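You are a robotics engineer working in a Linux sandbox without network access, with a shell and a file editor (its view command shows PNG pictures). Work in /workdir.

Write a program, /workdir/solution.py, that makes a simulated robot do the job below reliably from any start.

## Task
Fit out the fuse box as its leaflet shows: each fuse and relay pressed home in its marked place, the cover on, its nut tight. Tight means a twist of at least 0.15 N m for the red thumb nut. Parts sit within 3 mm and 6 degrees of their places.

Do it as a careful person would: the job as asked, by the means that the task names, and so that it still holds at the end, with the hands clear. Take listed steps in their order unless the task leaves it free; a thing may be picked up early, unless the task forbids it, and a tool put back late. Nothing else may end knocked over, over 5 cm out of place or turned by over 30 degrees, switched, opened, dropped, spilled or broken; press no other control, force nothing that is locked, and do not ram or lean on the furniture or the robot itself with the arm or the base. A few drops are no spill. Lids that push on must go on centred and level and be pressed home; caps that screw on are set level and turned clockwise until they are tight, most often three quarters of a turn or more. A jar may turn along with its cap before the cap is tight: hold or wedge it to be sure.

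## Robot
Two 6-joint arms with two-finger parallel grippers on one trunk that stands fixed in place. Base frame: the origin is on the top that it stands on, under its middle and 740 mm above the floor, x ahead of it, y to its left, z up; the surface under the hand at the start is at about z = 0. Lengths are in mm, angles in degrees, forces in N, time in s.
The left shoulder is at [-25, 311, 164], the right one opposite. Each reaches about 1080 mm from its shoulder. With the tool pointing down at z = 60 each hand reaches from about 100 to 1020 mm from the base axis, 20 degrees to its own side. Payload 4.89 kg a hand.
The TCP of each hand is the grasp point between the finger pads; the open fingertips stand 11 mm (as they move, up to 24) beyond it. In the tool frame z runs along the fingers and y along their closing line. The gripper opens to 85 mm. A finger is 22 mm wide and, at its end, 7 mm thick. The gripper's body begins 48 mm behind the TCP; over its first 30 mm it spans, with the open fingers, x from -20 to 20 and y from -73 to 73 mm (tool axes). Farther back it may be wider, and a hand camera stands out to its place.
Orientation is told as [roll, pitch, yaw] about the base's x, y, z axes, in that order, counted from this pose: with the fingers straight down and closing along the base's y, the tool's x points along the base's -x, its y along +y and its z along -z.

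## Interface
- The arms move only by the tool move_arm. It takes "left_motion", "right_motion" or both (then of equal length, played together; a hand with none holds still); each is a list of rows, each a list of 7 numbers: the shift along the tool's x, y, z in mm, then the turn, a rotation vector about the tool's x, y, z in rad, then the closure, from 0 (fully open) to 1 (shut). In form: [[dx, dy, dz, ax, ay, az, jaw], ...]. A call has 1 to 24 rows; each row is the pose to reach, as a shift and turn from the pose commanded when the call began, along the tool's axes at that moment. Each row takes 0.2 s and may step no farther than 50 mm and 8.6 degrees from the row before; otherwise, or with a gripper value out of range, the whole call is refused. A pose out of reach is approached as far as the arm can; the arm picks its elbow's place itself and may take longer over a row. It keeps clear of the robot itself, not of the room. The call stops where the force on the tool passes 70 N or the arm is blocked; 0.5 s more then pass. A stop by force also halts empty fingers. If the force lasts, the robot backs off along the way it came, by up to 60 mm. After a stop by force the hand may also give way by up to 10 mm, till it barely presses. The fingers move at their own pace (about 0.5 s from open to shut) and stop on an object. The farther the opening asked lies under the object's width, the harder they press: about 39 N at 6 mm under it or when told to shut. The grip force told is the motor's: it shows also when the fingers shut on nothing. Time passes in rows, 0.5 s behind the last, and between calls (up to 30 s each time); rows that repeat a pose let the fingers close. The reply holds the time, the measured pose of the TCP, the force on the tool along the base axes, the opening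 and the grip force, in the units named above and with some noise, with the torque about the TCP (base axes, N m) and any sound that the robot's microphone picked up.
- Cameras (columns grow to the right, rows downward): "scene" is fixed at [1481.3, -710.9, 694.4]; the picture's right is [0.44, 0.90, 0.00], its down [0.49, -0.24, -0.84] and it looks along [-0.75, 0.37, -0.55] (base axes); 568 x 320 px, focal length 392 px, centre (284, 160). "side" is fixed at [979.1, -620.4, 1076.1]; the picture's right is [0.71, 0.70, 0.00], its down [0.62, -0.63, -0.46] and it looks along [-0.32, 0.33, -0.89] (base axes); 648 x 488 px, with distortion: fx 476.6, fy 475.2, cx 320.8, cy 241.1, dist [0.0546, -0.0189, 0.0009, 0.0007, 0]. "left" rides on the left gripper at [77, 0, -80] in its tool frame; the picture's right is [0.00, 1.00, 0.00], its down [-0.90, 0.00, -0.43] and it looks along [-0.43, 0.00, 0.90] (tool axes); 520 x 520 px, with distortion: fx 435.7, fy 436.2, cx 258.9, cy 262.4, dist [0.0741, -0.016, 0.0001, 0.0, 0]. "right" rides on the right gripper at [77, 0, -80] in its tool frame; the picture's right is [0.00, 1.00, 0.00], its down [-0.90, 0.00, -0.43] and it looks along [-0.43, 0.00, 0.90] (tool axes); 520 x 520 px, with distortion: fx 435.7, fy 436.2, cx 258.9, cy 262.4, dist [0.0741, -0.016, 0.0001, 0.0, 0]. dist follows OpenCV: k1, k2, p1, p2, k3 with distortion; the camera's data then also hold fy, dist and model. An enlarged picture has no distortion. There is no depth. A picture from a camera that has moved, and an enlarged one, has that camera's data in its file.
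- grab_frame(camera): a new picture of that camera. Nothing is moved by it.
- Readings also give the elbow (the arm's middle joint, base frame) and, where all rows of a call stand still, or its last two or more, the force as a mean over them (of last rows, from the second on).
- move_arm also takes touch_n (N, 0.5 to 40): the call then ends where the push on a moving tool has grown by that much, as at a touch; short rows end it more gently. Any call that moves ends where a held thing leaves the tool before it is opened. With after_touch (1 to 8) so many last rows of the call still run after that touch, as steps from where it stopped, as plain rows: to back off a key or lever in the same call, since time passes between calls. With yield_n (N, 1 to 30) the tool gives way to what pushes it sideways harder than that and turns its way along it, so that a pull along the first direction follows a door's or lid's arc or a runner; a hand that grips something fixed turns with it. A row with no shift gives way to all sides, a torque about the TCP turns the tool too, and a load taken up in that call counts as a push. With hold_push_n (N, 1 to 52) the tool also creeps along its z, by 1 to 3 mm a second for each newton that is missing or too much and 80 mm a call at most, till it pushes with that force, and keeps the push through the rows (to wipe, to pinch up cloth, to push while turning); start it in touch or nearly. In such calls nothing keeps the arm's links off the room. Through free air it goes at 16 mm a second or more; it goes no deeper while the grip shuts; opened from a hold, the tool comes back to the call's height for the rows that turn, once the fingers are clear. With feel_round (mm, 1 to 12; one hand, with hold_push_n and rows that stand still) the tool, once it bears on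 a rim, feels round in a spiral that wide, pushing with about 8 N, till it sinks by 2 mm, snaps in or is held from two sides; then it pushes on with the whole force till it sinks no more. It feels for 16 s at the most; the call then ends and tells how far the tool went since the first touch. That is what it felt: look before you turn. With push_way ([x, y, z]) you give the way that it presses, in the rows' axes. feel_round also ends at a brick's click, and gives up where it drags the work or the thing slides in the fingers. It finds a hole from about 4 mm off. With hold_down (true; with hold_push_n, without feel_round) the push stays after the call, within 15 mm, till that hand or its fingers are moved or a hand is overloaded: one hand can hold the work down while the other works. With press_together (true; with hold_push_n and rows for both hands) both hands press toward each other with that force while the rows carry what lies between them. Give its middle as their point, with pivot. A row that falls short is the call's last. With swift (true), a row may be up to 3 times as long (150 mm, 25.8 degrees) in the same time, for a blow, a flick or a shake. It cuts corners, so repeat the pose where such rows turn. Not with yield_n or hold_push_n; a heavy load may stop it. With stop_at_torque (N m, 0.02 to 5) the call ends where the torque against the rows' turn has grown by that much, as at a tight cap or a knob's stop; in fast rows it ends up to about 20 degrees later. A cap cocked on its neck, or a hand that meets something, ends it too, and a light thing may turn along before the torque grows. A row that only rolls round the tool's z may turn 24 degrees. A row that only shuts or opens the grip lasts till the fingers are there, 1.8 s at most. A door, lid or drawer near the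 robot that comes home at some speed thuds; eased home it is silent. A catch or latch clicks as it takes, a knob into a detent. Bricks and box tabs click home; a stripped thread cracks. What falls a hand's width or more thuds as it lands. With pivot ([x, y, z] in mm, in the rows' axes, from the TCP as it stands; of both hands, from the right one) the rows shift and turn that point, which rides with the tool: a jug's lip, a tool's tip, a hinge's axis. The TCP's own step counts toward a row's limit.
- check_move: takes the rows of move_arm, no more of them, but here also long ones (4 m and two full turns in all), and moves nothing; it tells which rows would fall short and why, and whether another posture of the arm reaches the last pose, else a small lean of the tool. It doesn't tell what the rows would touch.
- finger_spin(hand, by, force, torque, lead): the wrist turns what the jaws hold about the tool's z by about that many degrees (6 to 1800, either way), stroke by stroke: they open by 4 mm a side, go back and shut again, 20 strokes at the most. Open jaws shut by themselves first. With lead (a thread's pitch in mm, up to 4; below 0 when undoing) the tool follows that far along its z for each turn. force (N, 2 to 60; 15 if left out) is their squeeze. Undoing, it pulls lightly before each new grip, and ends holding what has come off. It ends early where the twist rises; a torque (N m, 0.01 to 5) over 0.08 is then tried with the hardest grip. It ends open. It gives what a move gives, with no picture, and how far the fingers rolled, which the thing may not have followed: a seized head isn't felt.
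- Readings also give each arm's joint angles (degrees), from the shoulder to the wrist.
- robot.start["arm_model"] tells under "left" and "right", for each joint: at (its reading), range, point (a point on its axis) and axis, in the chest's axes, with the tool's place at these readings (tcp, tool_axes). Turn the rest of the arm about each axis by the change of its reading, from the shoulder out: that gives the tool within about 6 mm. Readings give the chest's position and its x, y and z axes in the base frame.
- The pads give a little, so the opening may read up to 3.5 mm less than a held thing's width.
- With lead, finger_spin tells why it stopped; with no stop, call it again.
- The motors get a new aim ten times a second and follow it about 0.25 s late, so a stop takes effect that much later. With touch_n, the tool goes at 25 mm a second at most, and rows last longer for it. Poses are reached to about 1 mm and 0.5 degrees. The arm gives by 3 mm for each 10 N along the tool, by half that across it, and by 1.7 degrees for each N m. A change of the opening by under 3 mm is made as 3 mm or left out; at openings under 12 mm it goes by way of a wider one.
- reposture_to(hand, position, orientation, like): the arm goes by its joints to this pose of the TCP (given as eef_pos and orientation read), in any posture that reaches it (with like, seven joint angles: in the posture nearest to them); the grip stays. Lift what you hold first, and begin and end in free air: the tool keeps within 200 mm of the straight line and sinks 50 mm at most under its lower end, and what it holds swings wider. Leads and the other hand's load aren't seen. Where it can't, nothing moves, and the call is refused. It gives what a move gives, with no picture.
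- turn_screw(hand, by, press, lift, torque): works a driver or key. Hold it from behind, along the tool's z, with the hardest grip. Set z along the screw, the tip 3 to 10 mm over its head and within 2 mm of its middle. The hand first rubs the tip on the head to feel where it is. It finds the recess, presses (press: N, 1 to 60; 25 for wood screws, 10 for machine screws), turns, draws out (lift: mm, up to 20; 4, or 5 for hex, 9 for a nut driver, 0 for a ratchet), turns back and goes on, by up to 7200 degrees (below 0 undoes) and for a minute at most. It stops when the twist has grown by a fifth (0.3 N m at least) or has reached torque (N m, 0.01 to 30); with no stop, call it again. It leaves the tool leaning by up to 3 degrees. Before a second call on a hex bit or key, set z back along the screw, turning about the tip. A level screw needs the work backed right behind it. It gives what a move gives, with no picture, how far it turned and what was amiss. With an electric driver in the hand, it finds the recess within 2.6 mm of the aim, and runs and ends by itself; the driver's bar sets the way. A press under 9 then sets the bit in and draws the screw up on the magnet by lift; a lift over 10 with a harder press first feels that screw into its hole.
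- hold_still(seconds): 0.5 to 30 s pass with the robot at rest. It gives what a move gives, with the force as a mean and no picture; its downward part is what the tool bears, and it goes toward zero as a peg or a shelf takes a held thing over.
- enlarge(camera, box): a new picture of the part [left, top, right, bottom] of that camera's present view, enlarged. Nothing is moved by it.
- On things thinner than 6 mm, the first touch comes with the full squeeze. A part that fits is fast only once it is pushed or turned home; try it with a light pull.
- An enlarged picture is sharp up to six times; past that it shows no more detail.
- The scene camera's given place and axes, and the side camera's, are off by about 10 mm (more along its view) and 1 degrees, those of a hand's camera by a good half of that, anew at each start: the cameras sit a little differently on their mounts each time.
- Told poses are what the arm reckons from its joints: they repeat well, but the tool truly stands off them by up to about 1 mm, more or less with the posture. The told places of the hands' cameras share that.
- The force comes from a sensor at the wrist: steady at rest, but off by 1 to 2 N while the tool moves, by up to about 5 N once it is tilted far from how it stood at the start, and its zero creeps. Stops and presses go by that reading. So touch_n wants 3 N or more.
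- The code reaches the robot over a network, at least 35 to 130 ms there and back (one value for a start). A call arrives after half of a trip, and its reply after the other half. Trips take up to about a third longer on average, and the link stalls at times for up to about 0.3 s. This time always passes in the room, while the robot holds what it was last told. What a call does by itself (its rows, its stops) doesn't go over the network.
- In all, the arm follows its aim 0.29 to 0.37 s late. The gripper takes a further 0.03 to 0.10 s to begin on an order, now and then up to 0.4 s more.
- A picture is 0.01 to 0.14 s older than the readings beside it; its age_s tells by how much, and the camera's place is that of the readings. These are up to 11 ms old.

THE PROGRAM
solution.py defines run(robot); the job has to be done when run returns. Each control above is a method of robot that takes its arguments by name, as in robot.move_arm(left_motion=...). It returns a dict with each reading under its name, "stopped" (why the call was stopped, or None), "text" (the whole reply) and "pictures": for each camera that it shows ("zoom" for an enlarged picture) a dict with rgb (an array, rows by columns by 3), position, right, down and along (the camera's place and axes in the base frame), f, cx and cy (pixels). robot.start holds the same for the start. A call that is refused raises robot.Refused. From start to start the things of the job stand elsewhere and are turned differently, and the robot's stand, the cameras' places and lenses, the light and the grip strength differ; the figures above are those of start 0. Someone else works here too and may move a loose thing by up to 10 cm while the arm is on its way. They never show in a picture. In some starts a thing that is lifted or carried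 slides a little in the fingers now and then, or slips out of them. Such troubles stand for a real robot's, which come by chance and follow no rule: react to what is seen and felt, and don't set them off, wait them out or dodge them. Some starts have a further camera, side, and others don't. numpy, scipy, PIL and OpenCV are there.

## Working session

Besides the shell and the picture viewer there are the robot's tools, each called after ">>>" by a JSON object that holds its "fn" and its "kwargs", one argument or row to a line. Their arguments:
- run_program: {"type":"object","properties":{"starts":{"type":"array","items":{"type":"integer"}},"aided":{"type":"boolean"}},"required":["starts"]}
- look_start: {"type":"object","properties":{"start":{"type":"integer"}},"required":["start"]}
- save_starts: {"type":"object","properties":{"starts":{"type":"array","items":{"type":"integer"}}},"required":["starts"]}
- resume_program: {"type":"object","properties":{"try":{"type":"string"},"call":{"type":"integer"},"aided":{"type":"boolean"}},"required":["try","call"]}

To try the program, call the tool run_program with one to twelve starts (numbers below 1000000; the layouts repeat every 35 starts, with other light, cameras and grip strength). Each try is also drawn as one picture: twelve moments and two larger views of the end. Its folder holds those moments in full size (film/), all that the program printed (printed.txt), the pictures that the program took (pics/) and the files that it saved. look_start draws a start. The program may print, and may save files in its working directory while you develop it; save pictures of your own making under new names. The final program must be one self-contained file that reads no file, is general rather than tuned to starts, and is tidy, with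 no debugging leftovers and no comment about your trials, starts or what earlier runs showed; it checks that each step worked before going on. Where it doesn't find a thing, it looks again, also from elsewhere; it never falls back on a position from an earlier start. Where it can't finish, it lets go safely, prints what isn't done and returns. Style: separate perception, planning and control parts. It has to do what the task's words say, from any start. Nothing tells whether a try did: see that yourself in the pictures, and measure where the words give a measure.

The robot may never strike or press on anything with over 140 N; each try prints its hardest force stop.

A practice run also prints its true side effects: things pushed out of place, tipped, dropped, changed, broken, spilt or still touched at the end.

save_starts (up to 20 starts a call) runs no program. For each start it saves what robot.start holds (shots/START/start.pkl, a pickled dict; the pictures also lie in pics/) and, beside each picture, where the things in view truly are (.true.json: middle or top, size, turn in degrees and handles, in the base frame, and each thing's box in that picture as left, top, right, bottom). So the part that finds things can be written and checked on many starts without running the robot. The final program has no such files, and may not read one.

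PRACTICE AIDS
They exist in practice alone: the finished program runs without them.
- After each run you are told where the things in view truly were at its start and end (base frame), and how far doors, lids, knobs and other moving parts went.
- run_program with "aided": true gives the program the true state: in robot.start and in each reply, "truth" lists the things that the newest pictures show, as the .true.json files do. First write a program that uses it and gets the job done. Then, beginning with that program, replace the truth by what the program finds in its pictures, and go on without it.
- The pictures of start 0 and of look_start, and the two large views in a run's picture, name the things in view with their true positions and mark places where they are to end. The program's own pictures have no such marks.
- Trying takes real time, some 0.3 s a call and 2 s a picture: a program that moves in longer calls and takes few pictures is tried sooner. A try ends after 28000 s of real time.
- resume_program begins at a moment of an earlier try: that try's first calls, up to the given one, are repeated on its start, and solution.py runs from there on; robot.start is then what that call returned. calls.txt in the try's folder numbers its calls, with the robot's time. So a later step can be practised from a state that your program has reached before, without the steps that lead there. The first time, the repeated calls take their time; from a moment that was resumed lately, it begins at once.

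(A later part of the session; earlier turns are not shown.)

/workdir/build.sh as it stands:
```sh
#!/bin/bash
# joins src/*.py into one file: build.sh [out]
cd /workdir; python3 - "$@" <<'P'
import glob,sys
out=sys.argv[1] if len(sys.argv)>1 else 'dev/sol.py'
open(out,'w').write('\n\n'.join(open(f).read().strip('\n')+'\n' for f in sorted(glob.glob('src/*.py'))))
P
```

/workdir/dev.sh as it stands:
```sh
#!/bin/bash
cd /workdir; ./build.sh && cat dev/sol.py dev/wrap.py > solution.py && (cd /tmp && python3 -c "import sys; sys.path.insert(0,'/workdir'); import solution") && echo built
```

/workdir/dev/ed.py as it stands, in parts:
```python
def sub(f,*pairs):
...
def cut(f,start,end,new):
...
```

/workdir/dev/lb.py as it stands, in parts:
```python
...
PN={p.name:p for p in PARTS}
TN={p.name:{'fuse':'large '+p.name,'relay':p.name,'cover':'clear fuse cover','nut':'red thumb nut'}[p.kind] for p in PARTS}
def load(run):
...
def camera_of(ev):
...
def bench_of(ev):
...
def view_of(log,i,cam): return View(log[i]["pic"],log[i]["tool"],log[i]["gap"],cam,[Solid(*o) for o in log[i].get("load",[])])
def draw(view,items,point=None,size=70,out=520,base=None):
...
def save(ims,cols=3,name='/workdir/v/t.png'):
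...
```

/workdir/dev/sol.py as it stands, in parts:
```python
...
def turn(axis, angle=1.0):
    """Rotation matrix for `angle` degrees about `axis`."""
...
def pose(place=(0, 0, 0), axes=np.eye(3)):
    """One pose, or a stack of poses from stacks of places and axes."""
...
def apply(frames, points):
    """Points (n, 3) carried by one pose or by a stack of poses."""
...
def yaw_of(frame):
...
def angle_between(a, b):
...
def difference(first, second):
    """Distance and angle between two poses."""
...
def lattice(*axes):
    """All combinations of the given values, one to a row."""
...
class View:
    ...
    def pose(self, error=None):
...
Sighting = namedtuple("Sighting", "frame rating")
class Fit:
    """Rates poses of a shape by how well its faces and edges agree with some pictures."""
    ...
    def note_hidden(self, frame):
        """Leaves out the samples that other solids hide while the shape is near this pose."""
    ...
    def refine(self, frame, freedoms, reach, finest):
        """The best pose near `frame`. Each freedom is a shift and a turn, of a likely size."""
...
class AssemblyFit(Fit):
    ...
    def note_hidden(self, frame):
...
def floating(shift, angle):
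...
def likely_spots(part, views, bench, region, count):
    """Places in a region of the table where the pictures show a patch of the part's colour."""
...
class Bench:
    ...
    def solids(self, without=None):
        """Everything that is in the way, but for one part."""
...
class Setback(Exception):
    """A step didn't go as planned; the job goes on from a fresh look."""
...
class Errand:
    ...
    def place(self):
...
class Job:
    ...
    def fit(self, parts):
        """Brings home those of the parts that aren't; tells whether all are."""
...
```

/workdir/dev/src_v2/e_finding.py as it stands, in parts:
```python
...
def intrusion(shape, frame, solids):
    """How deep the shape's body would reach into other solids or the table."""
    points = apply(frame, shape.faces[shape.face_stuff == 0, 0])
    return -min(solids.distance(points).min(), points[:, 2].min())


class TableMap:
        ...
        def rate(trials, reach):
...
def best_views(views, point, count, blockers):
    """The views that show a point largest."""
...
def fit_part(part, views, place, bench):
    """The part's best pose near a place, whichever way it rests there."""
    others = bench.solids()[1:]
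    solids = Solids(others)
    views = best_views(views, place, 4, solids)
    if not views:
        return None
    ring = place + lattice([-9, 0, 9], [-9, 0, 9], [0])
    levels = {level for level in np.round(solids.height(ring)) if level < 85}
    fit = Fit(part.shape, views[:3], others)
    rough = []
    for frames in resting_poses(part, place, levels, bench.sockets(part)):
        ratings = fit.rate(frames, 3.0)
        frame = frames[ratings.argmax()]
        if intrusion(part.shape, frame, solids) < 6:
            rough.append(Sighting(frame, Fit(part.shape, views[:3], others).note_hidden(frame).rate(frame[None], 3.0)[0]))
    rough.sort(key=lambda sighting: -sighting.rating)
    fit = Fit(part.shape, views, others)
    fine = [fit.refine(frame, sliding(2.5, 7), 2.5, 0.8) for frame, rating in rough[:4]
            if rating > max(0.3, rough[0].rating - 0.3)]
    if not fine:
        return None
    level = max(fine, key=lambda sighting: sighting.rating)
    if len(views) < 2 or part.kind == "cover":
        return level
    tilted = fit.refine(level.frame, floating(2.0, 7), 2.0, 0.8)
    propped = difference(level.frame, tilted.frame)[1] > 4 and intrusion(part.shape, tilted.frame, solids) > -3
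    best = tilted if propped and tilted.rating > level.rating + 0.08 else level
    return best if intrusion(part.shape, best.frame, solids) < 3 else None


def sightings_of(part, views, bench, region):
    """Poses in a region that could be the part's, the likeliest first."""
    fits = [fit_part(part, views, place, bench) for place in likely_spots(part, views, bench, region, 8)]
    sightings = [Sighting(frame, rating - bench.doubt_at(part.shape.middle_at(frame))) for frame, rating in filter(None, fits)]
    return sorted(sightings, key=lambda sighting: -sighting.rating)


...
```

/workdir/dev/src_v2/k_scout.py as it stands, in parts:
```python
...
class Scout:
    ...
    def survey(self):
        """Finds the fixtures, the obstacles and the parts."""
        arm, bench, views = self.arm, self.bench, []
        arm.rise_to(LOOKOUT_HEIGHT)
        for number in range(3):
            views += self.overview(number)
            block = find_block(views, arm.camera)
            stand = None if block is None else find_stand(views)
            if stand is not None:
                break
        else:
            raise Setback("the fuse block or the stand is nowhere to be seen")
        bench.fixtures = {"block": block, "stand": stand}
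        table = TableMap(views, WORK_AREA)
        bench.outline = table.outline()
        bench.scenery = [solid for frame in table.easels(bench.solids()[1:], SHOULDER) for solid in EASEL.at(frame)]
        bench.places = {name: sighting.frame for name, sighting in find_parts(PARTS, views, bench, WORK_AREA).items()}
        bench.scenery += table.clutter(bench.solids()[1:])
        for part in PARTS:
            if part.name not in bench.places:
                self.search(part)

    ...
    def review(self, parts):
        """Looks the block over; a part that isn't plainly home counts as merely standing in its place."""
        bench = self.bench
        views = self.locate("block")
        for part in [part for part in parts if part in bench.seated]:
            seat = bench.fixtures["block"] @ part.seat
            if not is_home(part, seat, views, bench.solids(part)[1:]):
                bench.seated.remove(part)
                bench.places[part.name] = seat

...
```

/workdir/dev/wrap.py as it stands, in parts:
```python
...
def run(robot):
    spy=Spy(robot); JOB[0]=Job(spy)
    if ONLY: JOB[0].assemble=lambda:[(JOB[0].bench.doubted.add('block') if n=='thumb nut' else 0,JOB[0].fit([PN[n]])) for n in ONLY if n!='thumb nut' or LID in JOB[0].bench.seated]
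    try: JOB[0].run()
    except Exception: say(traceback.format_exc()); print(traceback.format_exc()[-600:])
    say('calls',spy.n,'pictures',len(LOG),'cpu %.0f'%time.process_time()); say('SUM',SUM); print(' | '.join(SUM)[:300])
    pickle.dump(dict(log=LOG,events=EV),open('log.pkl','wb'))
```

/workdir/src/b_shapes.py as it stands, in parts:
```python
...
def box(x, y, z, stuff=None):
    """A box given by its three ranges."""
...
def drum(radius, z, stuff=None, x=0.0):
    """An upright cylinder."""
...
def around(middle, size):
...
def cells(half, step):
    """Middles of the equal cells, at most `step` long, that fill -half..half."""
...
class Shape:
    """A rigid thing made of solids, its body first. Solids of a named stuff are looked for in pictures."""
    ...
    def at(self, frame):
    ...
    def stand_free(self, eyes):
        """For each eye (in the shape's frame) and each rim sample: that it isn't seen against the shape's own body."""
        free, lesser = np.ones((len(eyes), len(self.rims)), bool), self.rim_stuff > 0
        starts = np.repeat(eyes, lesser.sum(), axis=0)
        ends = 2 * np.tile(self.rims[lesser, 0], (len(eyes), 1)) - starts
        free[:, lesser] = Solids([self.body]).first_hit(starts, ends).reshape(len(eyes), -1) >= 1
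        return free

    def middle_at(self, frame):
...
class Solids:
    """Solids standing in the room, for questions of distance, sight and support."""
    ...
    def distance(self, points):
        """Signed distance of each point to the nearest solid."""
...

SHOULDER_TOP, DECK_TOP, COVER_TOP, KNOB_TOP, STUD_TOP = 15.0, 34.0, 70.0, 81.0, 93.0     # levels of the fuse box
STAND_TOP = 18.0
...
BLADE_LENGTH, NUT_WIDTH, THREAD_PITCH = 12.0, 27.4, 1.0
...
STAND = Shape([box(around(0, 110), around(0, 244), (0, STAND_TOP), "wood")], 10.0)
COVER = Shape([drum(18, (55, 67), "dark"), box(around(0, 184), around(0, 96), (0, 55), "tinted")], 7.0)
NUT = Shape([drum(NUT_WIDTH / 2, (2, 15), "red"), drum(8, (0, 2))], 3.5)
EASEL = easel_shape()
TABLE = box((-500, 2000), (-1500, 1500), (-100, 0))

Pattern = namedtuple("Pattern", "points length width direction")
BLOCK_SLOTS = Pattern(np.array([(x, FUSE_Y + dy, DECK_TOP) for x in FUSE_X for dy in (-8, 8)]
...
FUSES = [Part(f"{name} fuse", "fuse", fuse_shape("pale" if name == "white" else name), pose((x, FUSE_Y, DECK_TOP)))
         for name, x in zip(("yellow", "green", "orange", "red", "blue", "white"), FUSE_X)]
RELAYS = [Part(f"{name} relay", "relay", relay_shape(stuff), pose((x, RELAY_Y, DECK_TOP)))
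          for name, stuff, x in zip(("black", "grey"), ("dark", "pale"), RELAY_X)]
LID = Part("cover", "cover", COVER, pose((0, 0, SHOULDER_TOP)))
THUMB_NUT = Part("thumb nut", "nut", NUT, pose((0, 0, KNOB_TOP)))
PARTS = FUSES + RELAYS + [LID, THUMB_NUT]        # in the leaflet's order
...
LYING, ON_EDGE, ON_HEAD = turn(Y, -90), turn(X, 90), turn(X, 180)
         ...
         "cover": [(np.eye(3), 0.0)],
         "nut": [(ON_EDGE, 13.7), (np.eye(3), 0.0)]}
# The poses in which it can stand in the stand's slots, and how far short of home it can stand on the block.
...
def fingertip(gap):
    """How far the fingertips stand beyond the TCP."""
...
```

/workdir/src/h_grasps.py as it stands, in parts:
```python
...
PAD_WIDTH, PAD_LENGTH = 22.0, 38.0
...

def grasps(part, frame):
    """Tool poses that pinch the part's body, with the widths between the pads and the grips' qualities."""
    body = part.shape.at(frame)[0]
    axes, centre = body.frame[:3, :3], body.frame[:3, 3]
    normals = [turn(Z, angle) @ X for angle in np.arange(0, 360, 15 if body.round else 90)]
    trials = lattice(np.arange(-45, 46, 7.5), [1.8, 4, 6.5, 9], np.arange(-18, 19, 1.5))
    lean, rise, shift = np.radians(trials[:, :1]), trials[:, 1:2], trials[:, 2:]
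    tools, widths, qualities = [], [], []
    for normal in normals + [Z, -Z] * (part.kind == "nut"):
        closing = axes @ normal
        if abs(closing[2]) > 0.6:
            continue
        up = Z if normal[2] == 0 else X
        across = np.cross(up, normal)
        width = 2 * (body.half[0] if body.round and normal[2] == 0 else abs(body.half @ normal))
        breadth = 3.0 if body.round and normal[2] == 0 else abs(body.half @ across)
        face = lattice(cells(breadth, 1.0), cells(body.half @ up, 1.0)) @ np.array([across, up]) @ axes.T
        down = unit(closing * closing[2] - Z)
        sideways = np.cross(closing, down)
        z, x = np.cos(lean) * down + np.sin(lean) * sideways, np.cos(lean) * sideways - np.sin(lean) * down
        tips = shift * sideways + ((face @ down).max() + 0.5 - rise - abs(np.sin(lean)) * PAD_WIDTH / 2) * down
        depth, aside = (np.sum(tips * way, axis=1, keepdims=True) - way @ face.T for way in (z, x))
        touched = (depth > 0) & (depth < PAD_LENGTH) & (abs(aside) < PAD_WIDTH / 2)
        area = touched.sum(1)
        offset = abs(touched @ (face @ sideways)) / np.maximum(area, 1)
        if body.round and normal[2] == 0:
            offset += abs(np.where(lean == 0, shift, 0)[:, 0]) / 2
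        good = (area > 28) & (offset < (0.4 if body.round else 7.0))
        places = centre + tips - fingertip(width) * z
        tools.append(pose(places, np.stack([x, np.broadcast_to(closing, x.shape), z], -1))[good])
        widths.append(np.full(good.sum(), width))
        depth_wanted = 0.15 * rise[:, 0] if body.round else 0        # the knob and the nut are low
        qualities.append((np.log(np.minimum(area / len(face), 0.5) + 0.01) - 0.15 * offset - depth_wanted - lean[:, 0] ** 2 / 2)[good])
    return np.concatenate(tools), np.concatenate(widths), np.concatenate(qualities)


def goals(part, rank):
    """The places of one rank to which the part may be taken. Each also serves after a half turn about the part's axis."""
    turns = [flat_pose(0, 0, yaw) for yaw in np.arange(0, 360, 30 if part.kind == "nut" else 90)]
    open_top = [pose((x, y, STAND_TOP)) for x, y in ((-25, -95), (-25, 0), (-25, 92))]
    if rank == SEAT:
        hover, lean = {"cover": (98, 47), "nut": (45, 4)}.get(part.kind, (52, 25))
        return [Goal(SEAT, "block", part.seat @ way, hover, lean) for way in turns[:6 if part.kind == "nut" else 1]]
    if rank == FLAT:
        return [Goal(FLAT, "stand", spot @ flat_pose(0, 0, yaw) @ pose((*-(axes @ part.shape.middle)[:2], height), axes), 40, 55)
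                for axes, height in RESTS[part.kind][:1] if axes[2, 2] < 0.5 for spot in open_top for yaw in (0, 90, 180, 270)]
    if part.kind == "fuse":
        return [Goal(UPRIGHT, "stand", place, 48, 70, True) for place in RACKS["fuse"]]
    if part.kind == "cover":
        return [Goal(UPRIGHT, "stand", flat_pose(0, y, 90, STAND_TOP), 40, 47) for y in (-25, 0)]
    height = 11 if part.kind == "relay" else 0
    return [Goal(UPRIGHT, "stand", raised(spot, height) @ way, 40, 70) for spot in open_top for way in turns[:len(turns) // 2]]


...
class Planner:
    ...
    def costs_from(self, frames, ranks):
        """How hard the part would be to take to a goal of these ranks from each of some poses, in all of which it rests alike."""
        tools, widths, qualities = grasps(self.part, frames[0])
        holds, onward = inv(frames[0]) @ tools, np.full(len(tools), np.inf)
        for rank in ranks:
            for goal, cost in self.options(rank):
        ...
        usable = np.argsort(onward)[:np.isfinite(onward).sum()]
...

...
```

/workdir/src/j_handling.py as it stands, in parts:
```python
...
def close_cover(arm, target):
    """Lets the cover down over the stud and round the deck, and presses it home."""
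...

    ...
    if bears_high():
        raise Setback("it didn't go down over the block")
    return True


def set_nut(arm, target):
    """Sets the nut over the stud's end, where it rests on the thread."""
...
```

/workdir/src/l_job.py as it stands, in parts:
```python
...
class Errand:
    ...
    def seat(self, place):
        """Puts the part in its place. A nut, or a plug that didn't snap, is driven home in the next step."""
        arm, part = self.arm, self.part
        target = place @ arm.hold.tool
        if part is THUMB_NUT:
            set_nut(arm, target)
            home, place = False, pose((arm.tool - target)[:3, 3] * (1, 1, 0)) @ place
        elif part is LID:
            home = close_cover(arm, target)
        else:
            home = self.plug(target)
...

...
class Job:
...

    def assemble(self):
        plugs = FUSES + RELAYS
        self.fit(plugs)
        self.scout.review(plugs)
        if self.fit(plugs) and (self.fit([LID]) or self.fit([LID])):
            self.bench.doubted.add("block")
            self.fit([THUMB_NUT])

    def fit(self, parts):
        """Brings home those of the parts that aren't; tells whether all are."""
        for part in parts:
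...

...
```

View /workdir/v/t.png

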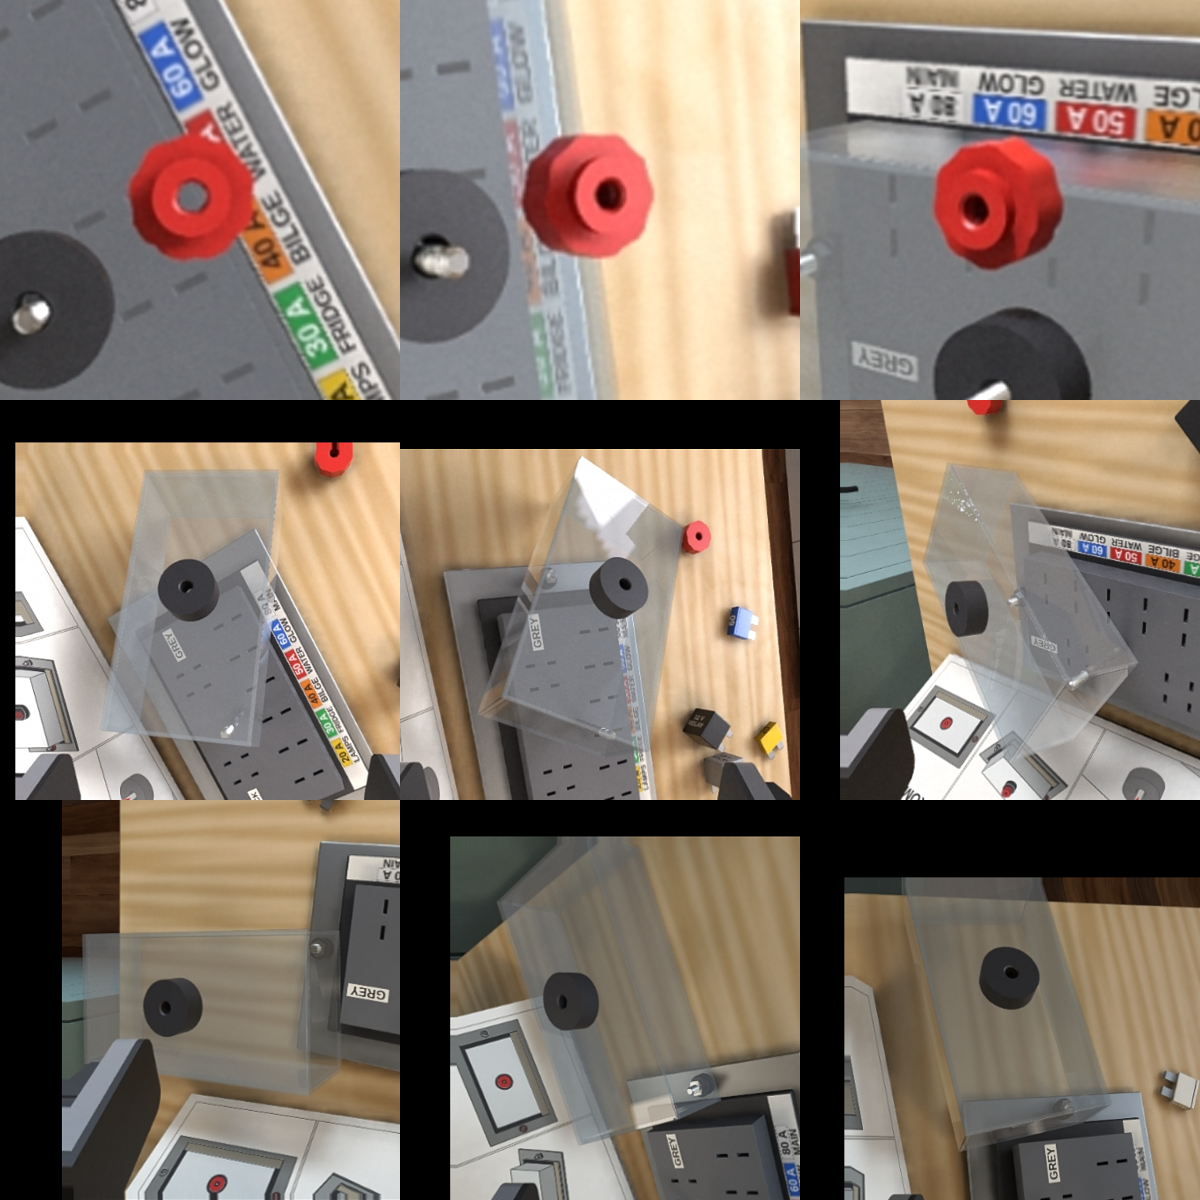

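```bash
cd /workdir && cat > dev/r13.py <<'E'
exec(open('/workdir/dev/lb.py').read())
log,E=load('024_start18'); e=E[20]; cam=camera_of(e); V=[view_of(log,i,cam) for i in range(e['pic']-2,e['pic']+1)]
res=[]
for R in (13.7,):
 for h in (3,4,5,6):
  for r in (7,7.5,8,8.5):
    S=Shape([drum(R,(h,15),'red'),drum(r,(0,h),'red')],3.5)
    F=pose((870,-265,83),ON_HEAD); s=Fit(S,V).refine(F,floating(2,1)[:3],2.,.5); res.append((s.rating,R,h,r,s.frame,S))
res.sort(key=lambda x:-x[0])
for x in res[:6]: print(np.round(x[:4],2),x[4][:3,3])
x=res[0]; ims=[draw(v,[(x[5].at(x[4]),(0,255,255))],x[4][:3,3]-7*Z,50,400) for v in V]
log,E=load('024_start18'); e=E[17]; e=E[16]; t=e['truth']['red thumb nut']; print(t['centre'],e['kind']); V=[view_of(log,i,cam) for i in range(e['pic']-2,e['pic']+1)]
s=Fit(x[5],V).refine(pose(np.array(t['centre'])*(1,1,0)),floating(2,1)[:3],2.,.5); print(s.rating,s.frame[:3,3])
ims+=[draw(v,[(x[5].at(s.frame),(0,255,255))],s.frame[:3,3]+7*Z,50,400) for v in V]
save(ims,3)
E
python3 dev/r13.py
```

```text
[ 1.28 13.7   4.    8.5 ] [ 870.72 -265.52   82.86]
[ 1.27 13.7   5.    8.5 ] [ 870.61 -265.48   83.7 ]
[ 1.26 13.7   6.    8.5 ] [ 870.61 -265.44   84.5 ]
[ 1.26 13.7   4.    8.  ] [ 870.64 -265.39   82.77]
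[ 1.25 13.7   3.    8.5 ] [ 870.7  -265.46   82.28]
[ 1.25 13.7   3.    8.  ] [ 870.67 -265.37   82.13]
[888.0, -376.0, 8.0] find
1.5254284771853295 [ 889.05 -374.53    0.4 ]
```

View /workdir/v/t.png

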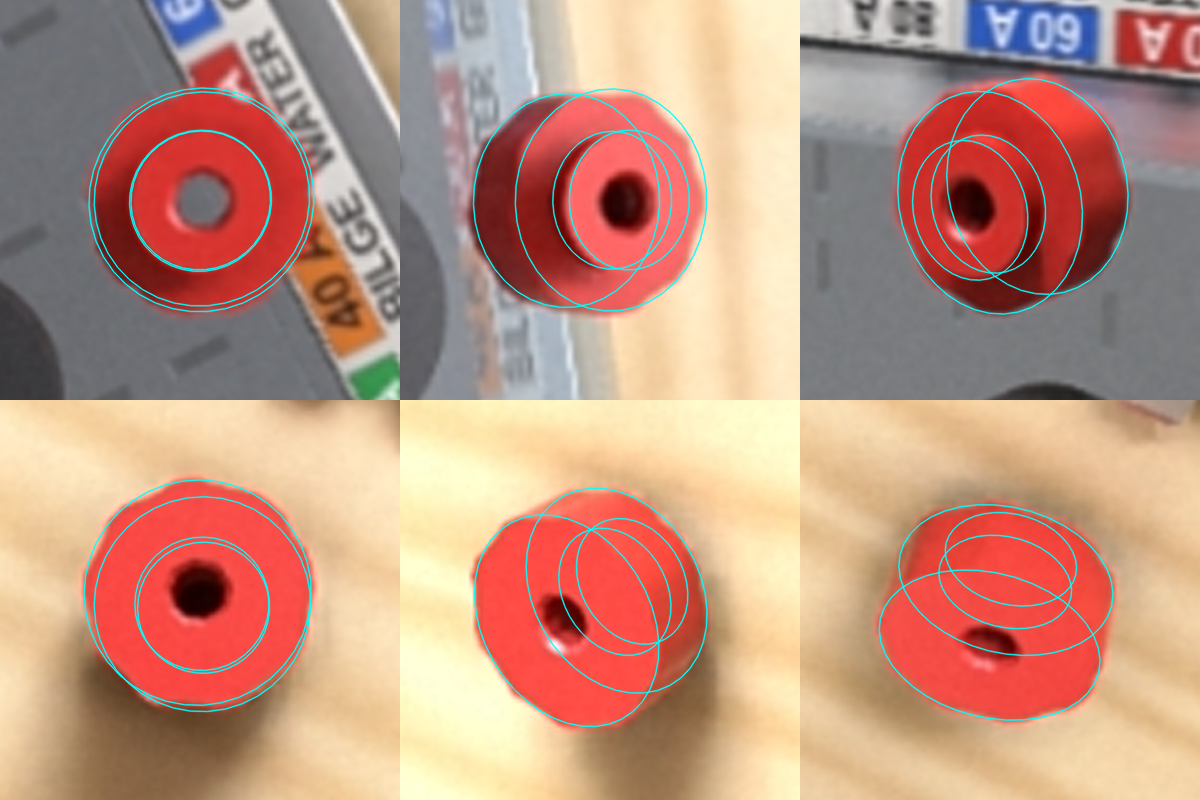

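```bash
cd /workdir && python3 - <<'E'
exec(open('dev/ed.py').read())
sub('src/b_shapes.py',
'''NUT = Shape([drum(NUT_WIDTH / 2, (2, 15), "red"), drum(8, (0, 2))], 3.5)''',
'''KNOB = Shape([COVER.body], 5.0)
NUT = Shape([drum(NUT_WIDTH / 2, (4, 15), "red"), drum(8.2, (0, 4), "red"), drum(3, (-0.2, 15.2), "dark")], 3.0)''',
'"nut": [(ON_EDGE, 13.7), (np.eye(3), 0.0)]}','"nut": [(ON_EDGE, 13.7), (np.eye(3), 0.0), (ON_HEAD, 15.0)]}',
'''self.rim_stuff > 0
''','''Solids([self.body]).distance(self.rims[:, 0] + 0.3 * self.rims[:, 1:].sum(1)) > 0.45
''',
'''TABLE = box((-500, 2000), (-1500, 1500), (-100, 0))
''','''TABLE = box((-500, 2000), (-1500, 1500), (-100, 0))
FAR_SIDE = box((200, 2000), (0, 1500), (0, 280))      # the left arm's half of the bench, which the right one keeps out of
''')
sub('src/k_scout.py','''for solid in EASEL.at(frame)]
''','''for solid in EASEL.at(frame)]
        bench.scenery.append(FAR_SIDE)
''')
cut('src/h_grasps.py','def grasps(part, frame):','def goals(','''def grasps(part, frame):
    """Tool poses that pinch the part's body from above, with the widths between the pads and the grips' qualities."""
    body = part.shape.at(frame)[0]
    upward = body.frame[2, :3]
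    trials = lattice(np.arange(-45, 46, 7.5), [1.8, 4, 6.5, 9], np.arange(-18, 19, 1.5))
    lean, rise, shift = np.radians(trials[:, :1]), trials[:, 1:2], trials[:, 2:]
    tools, widths, qualities = [], [], []
    for angle in np.arange(0, 360, 15 if body.round else 90):
        closing, across = turn(Z, angle)[:, :2].T
        down = min((Z, -Z, across, -across), key=lambda way: upward @ way)
        if abs(upward @ closing) > (0.3 if body.round and down[2] == 0 else 0.6):
            continue
        sideways, width = np.cross(closing, down), round(2 * norm(body.half * closing), 1)
        face = lattice(cells(3 if body.round else norm(body.half * across), 1), cells(body.half[2], 1)) @ [across, Z]
        z, x = np.cos(lean) * down + np.sin(lean) * sideways, np.cos(lean) * sideways - np.sin(lean) * down
        tips = shift * sideways + (norm(body.half * down) - rise - abs(np.sin(lean)) * PAD_WIDTH / 2) * down
        depth, aside = (np.sum(tips * way, axis=1, keepdims=True) - way @ face.T for way in (z, x))
        touched = (depth > 0) & (depth < PAD_LENGTH) & (abs(aside) < PAD_WIDTH / 2)
        area = touched.sum(1)
        offset = abs(touched @ (face @ sideways)) / np.maximum(area, 1)
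        quality = np.log(np.minimum(area / len(face), 0.5) + 0.01) - 0.15 * offset - lean[:, 0] ** 2 / 2
        good = (area > 24) & (offset < 7)
        if body.round and down[2]:        # a low round thing is gripped deep and on its very middle
            quality -= 0.15 * rise[:, 0]
            good &= (offset < 0.4) & ((lean != 0) | (shift == 0))[:, 0]
        tools.append(body.frame @ pose(tips - fingertip(width) * z, np.stack([x, np.broadcast_to(closing, x.shape), z], -1))[good])
        widths.append(np.full(good.sum(), width))
        qualities.append(quality[good])
    return np.concatenate(tools), np.concatenate(widths), np.concatenate(qualities)


''')
sub('src/h_grasps.py','''        holds, onward = inv(frames[0]) @ tools, np.full(len(tools), np.inf)
''','''        sample = np.argsort(-qualities)[::len(tools) // 1500 + 1]
        holds, widths, qualities = inv(frames[0]) @ tools[sample], widths[sample], qualities[sample]
        onward = np.full(len(holds), np.inf)
''')
sub('src/e_finding.py','''    fit = Fit(part.shape, views[:3], others)
    rough = []''','''    fit = Fit(part.shape, views[:3], others)
    rough = []''')
cut('src/e_finding.py','''    if not fine:
        return None
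''','def sightings_of','''    best = max(fine, key=lambda sighting: sighting.rating, default=Sighting(None, 0))
    if len(views) > 1 and (fine or part is LID):
        tilted = fit_askew_cover(fit, place) if part is LID else fit.refine(best.frame, floating(2.0, 7), 2.0, 0.8)
        gap = -intrusion(part.shape, tilted.frame, solids)
        if tilted.rating > best.rating + 0.08 and gap < 3 and (not fine or difference(best.frame, tilted.frame)[1] > 3):
            best = tilted
    return best if best.rating > 0 and intrusion(part.shape, best.frame, solids) < 3 else None


def fit_askew_cover(fit, place):
    """The cover's pose wherever it is propped up: its knob is found first, then the box round it."""
    knob = Fit(KNOB, fit.views, fit.others)
    frames = pose(lattice(*[np.arange(-30, 31, 6) + middle for middle in place[:2]], np.arange(0, 60, 6)))
    frame = knob.refine(frames[knob.rate(frames, 4.0).argmax()], floating(4, 12)[:5], 4.0, 1.0).frame
    frames = frame @ pose(axes=turn(np.arange(0, 180, 4)[:, None] * Z))
    return fit.refine(frames[fit.note_hidden(frame).rate(frames, 4.0).argmax()], floating(1.5, 4), 4.0, 0.8)


''')
sub('src/e_finding.py','''    points = apply(frame, shape.faces[shape.face_stuff == 0, 0])
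    return''','''    points = apply(frame, shape.faces[shape.face_stuff == 0, 0])
    return''')
E
cat > dev/r14.py <<'E'
exec(open('/workdir/dev/lb.py').read())
# r14 run:event:part:size ... : find again in a find event, draw result
ims=[]
for a in sys.argv[1:]:
    run,ei,name,size=a.split(':'); log,E=load(run); e=E[int(ei)]; cam=camera_of(e); p=[q for q in PARTS if q.name.startswith(name)][0]; t=e['truth'][TN[p.name]]
    B=bench_of(e); B.places.pop(p.name,None); V=[view_of(log,i,cam) for i in range(e['pic']-e['nviews']+1,e['pic']+1)]; t0=time.time()
    S=sightings_of(p,V,B,e['region']); print(a,t['centre'],t['yaw'],t['tilt'],'%.1fs'%(time.time()-t0))
    for s in S[:3]: print('    %.2f'%s.rating,apply(s.frame,np.array([[0,0,{'fuse':5,'relay':7.5,'nut':7.5,'cover':33.5}[p.kind]]]))[0].round(1),'yaw %.0f tilt %.1f'%(yaw_of(s.frame),angle_between(s.frame[:3,2],Z)))
    for v in best_views(V,np.array(t['centre'],float),3,Solids([])):
        ims.append(draw(v,[(p.shape.at(s.frame),(255,0,255)) for s in S[:1]],np.array(t['centre'],float),float(size),400))
save(ims,3)
E
python3 dev/r14.py 024_start18:20:thumb:60 024_start18:16:thumb:60 024_start17:8:cover:280 024_start15:10:cover:280;  python3 - <<'E'
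import re
E
```

```text
024_start18:20:thumb:60 [869.0, -267.0, 75.0] -53.0 180 0.6s
    1.27 [ 870.7 -265.6   75.6] yaw -32 tilt 177.3
024_start18:16:thumb:60 [888.0, -376.0, 8.0] 48.0 0 1.1s
    1.49 [ 889.  -374.6    7.5] yaw 14 tilt 0.0
024_start17:8:cover:280 [952.0, -250.0, 61.0] 148.0 19 2.6s
    0.63 [ 958.7 -248.9   48.5] yaw 139 tilt 0.0
024_start15:10:cover:280 [1048.0, -208.0, 40.0] 1.0 4 2.1s
```

```bash
cd /workdir && cat > dev/r15.py <<'E'
exec(open('/workdir/dev/lb.py').read())
ims=[]
for a in sys.argv[1:]:
    run,ei=a.split(':'); log,E=load(run); e=E[int(ei)]; cam=camera_of(e); p=LID; t=e['truth'][TN[p.name]]; c=np.array(t['centre'],float)
    B=bench_of(e); B.places.pop(p.name,None); V=[view_of(log,i,cam) for i in range(e['pic']-e['nviews']+1,e['pic']+1)]
    print(a,c,t['yaw'],t['tilt'],'spots',likely_spots(p,V,B,e['region'],8).round().tolist())
    V=best_views(V,c+27*Z,4,Solids([])); fit=Fit(COVER,V,B.solids()[1:]); knob=Fit(KNOB,V,fit.others)
    frames = pose(lattice(*[np.arange(-30, 31, 6) + middle for middle in c[:2]], np.arange(0, 60, 6))); r=knob.rate(frames,4.); F=frames[r.argmax()]; print(' rough',F[:3,3],r.max())
    s=knob.refine(F,floating(4,12)[:5],4.,1.); print(' knob %.2f'%s.rating,KNOB.middle_at(s.frame),s.frame[:3,2])
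    s2=fit_askew_cover(fit,c); print(' cover %.2f'%s2.rating,apply(s2.frame,np.array([[0,0,33.5]]))[0],s2.frame[:3,2],'yaw %.0f tilt %.1f'%(yaw_of(s2.frame),angle_between(s2.frame[:3,2],Z)),'intr',intrusion(COVER,s2.frame,Solids(fit.others)))
    ims+=[draw(v,[(COVER.at(s2.frame),(255,0,255)),(KNOB.at(s.frame),(0,255,255))],c,240,400) for v in V[:3]]
save(ims,3)
E
python3 dev/r15.py 024_start17:8 024_start15:10 024_start18:5
```

```text
024_start17:8 [ 952. -250.   61.] 148.0 19 spots [[949.0, -251.0, 99.0], [841.0, -291.0, 80.0]]
 rough [ 958. -250.   24.] 1.152915994011038
 knob 1.35 [ 955.93 -251.97   87.09] [ 0.22 -0.15  0.96]
 cover 1.01 [ 948.83 -247.42   60.67] [ 0.27 -0.17  0.95] yaw 149 tilt 18.7 intr -48.71045780943171
024_start15:10 [1048. -208.   40.] 1.0 4 spots [[958.0, -304.0, 69.0], [938.0, -232.0, 99.0]]
 rough [1048. -208.    6.] 1.4341828064178552
 knob 1.56 [1049.68 -208.56   67.5 ] [ 0.03 -0.03  1.  ]
 cover 1.39 [1047.68 -208.43   39.73] [0.08 0.   1.  ] yaw 1 tilt 4.7 intr -65.69503756248918
024_start18:5 [ 862. -225.   48.] -180.0 0 spots [[859.0, -234.0, 99.0]]
 rough [ 862. -225.   12.] 1.0411821296083972
 knob 1.33 [ 863.68 -222.52   75.05] [-0.04 -0.02  1.  ]
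 cover 1.09 [ 863.58 -222.38   47.01] [-0.01  0.    1.  ] yaw 0 tilt 0.5 intr -9.066371946535508
```

View /workdir/v/t.png

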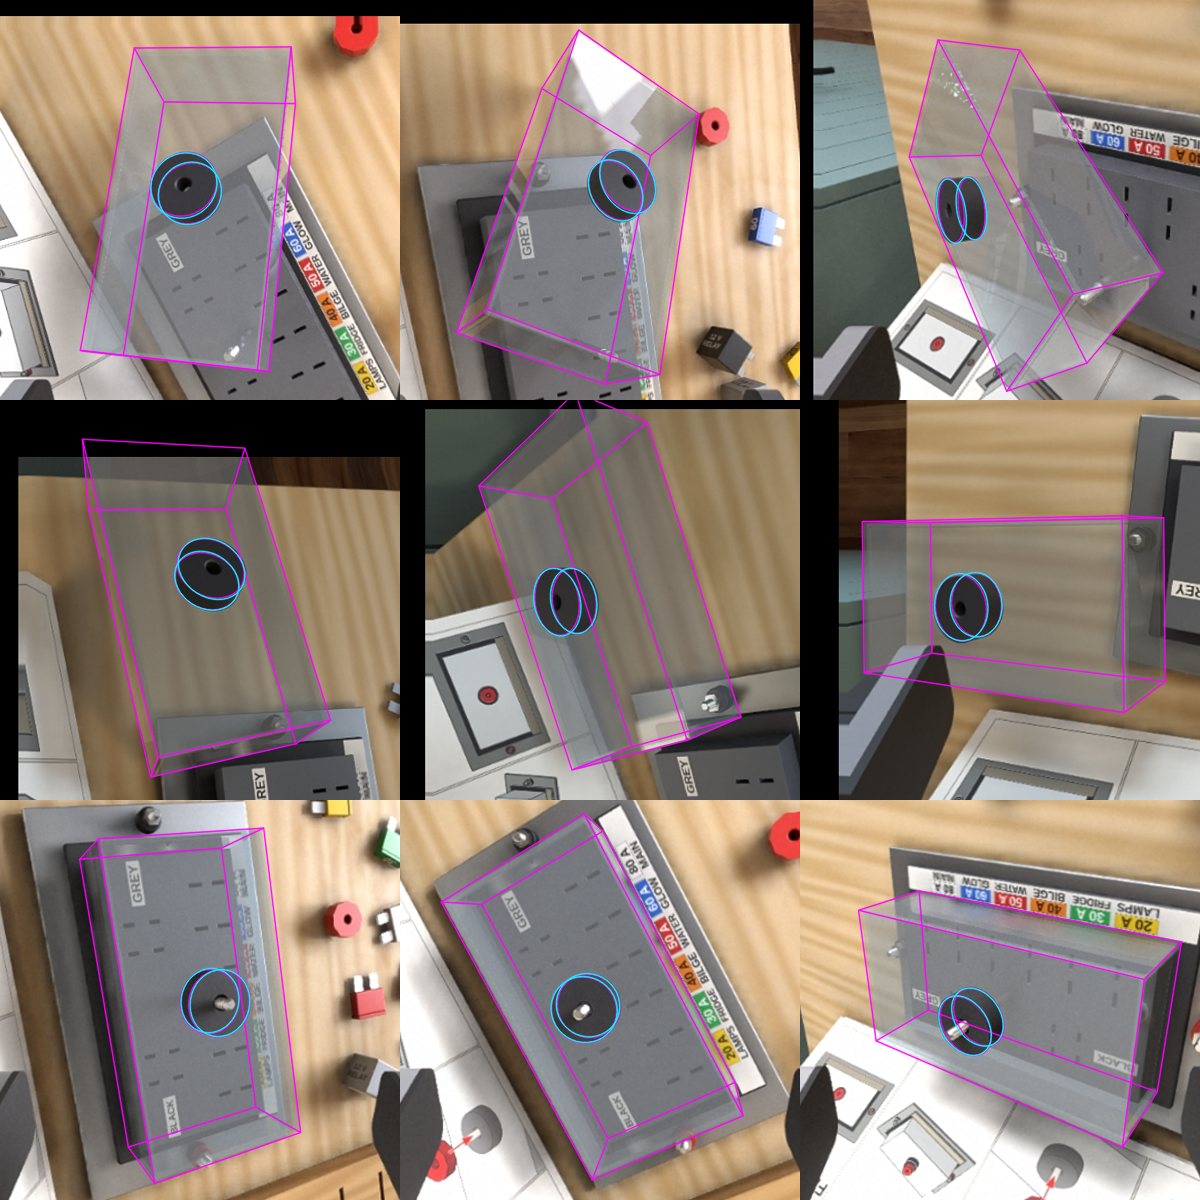

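```bash
cd /workdir && python3 - <<'E'
exec(open('dev/ed.py').read())
sub('src/b_shapes.py','drum(18, (55, 67), "dark"), box(around(0, 184), around(0, 96), (0, 55), "tinted")','drum(18, (53.5, 67), "dark"), box(around(0, 184), around(0, 96), (0, 53.5), "tinted")',
'15.0, 34.0, 70.0, 81.0, 93.0','15.0, 34.0, 68.0, 81.0, 93.0')
cut('src/e_finding.py','''    best = max(fine, key=lambda sighting: sighting.rating, default=Sighting(None, 0))
''','def fit_askew_cover','''    level = tilted = max(fine, key=lambda sighting: sighting.rating, default=Sighting(None, 0))
    if len(views) > 1 and part is LID:
        tilted = fit_askew_cover(fit, place)
    elif len(views) > 1 and fine:
        tilted = fit.refine(level.frame, floating(2.0, 7), 2.0, 0.8)
        if difference(level.frame, tilted.frame)[1] < 4 or intrusion(part.shape, tilted.frame, solids) < -3:
            tilted = level
    best = tilted if tilted.rating > level.rating + 0.08 else level
    return best if best.rating > 0 and intrusion(part.shape, best.frame, solids) < 3 else None


''')
sub('src/e_finding.py','''    fit = Fit(part.shape, views, others)
    return fit.refine(seat,''','''    fit = Fit(part.shape, views, others)
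    if part is LID:
        offset = inv(seat) @ fit_askew_cover(fit, seat[:3, 3]).frame
        return norm(COVER.middle_at(offset) - COVER.middle) < 5 and angle_between(offset[:3, 2], Z) < 3.5
    return fit.refine(seat,''')
sub('src/j_handling.py','''        raise Setback("it didn't go down over the block")
    return True
''','''        raise Setback("it didn't go down over the block")
''')
sub('src/k_scout.py','''        """Looks the block over; a part that isn't plainly home counts as merely standing in its place."""''','''        """Looks the block over; a part that isn't plainly home counts as merely standing in its place."""''')
sub('src/l_job.py','''        target = place @ arm.hold.tool
        if part is THUMB_NUT:
            set_nut(arm, target)
            home, place = False, pose((arm.tool - target)[:3, 3] * (1, 1, 0)) @ place
        elif part is LID:
            home = close_cover(arm, target)
''','''        target, home = place @ arm.hold.tool, part is LID
        if part is THUMB_NUT:
            set_nut(arm, target)
            place = pose((arm.tool - target)[:3, 3] * (1, 1, 0)) @ place
        elif part is LID:
            close_cover(arm, target)
''')
cut('src/l_job.py','    def assemble(self):','    def fit(self','''    def assemble(self):
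        """The plugs and then the cover are each looked over, and put right, before the next step hides them."""
        for parts in (FUSES + RELAYS, [LID]):
            self.fit(parts)
            self.scout.review(parts)
            if not self.fit(parts):
                return
        self.fit([THUMB_NUT])

''')
sub('dev/wrap.py',"""JOB[0].assemble=lambda:[(JOB[0].bench.doubted.add('block') if n=='thumb nut' else 0,JOB[0].fit([PN[n]])) for n in ONLY""","""JOB[0].assemble=lambda:[(JOB[0].fit([PN[n]]),n=='cover' and (JOB[0].scout.review([LID]),JOB[0].fit([LID]))) for n in ONLY""")
E
cat dev/r6.py; python3 dev/r14.py 024_start18:20:thumb:60 024_start18:16:thumb:60 024_start17:8:cover:280 024_start15:12:cover:280 024_start18:5:cover:280
(timeout 400 python3 dev/p5.py 1 30 nut > /tmp/a.txt & timeout 400 python3 dev/p4.py 0 5 6 12 17 22 31 33 > /tmp/b.txt; wait) 2>&1 | tail -5; cat /tmp/a.txt /tmp/b.txt
```

```text
exec(open('/workdir/dev/lb.py').read())
# survey: rank and rating of the true sighting, best false one
for name,V,cam,T in surveys(sys.argv[1]):
    if not T: continue
    t0=time.time(); b=find_block(V,cam); s=find_stand(V)
    B=Bench(); B.fixtures=dict(block=b,stand=s); M=TableMap(V,WORK_AREA); B.outline=M.outline()
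    B.scenery=[o for f in M.easels(B.solids()[1:],SHOULDER) for o in EASEL.at(f)]
    out=[]; allc={p.name:np.array(T[TN[p.name]]['centre'])[:2] for p in PARTS if TN[p.name] in T}
    for p in PARTS:
        if p.name not in allc: continue
        c=allc[p.name]; spots=likely_spots(p,V,B,WORK_AREA,6)
        S=[fit_part(p,V,x,B) for x in spots]
        tr=[(k,x.rating) for k,x in enumerate(S) if x and norm(p.shape.middle_at(x.frame)[:2]-c)<12]
        fa=[(x.rating,p.shape.middle_at(x.frame)) for x in S if x and min(norm(p.shape.middle_at(x.frame)[:2]-q) for q in allc.values())>20]
        f=max(fa,key=lambda a:a[0]) if fa else None
        out.append('%s %s%s'%(p.name[:3]+p.kind[0],'#%d %.2f'%max(tr,key=lambda a:a[1]) if tr else 'MISS',' F%.2f%s'%(f[0],f[1].round().astype(int)) if f and f[0]>.5 else ''))
    print(name[4:],'%.0fs'%(time.time()-t0),' | '.join(out),flush=True)
024_start18:20:thumb:60 [869.0, -267.0, 75.0] -53.0 180 0.7s
    1.32 [ 870.6 -265.5   75.5] yaw -8 tilt 180.0
024_start18:16:thumb:60 [888.0, -376.0, 8.0] 48.0 0 1.2s
    1.49 [ 889.  -374.6    7.5] yaw 14 tilt 0.0
024_start17:8:cover:280 [952.0, -250.0, 61.0] 148.0 19 2.7s
    1.05 [ 948.9 -247.5   61.5] yaw 148 tilt 18.2
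    0.18 [ 802.2 -300.6   85.4] yaw 50 tilt 36.3
024_start15:12:cover:280 [1048.0, -208.0, 40.0] 1.0 4 1.5s
    1.37 [1047.2 -208.6   40. ] yaw 1 tilt 3.7
024_start18:5:cover:280 [862.0, -225.0, 48.0] -180.0 0 1.5s
    1.03 [ 863.5 -222.3   48.5] yaw 0 tilt 0.0
8 4 thumb nut rest 2 level 0 blk [   8. -116.] std [220. -36.] z [ 0. -0. -1.] FAIL[ 868. -351.    6.]
9 3 thumb nut rest 2 level 0 blk [  60. -101.] std [272. -21.] z [ 0. -0. -1.] FAIL[ 920. -336.    6.]
15 34 thumb nut rest 2 level 0 blk [  25. -196.] std [ 234. -108.] z [ 0.  0. -1.] FAIL[ 882. -423.    6.]
16 16 thumb nut rest 2 level 0 blk [ -70. -190.] std [ 143. -109.] z [ 0. -0. -1.] FAIL[ 741. -474.    6.]
20 22 thumb nut rest 2 level 0 blk [  56. -140.] std [268. -60.] z [ 0.  0. -1.] FAIL[ 916. -375.    6.]
21 16 thumb nut rest 2 level 0 blk [ -56. -137.] std [157. -56.] z [-0.  0. -1.] FAIL[ 755. -421.    6.]
22 7 thumb nut rest 2 level 0 blk [ 255. -158.] std [ 452. -107.] z [-0. -0. -1.] FAIL[1050. -472.    6.]
28 9 thumb nut rest 2 level 0 blk [  47. -158.] std [264. -87.] z [-0.  0. -1.] FAIL[ 912. -402.    6.]
29 14 thumb nut rest 2 level 68 blk [37. 19.] std [256. 114.] z [-0. -0. -1.] FAIL[ 904. -201.   74.]
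0 25s 22 gre:D18 U22 S0  bla:D8 F45 U29 S0 
5 22s 22 yel:D8 U37 S0  ora:F0 U36 S0  blu:F0 U36 S0 
6 20s 21 yel:F19 U20 S0  ora:D18 U22 S0  whi:F0 U20 S0 
12 29s 25 yel:F0 U20 S0  gre:D43 F30 U20 S0  ora:F22 U20 S0  red:F0 U20 S0  whi:F0 U20 S0 
17 22s 22 ora:D18 F15 U28 S0  red:F0 U28 S0 
22 21s 21 gre:F7 U28 S0  ora:D18 U22 S0  whi:F15 U20 S0 
31 23s 22 yel:F0 U20 S0  ora:D72 U44 S0  red:F22 U20 S0  bla:F0 U29 S0 
33 26s 23 yel:D12 U22 S0  gre:F22 U36 S0  ora:D12 U29 S0  red:F0 U36 S0  blu:F0 U36 S0 
```

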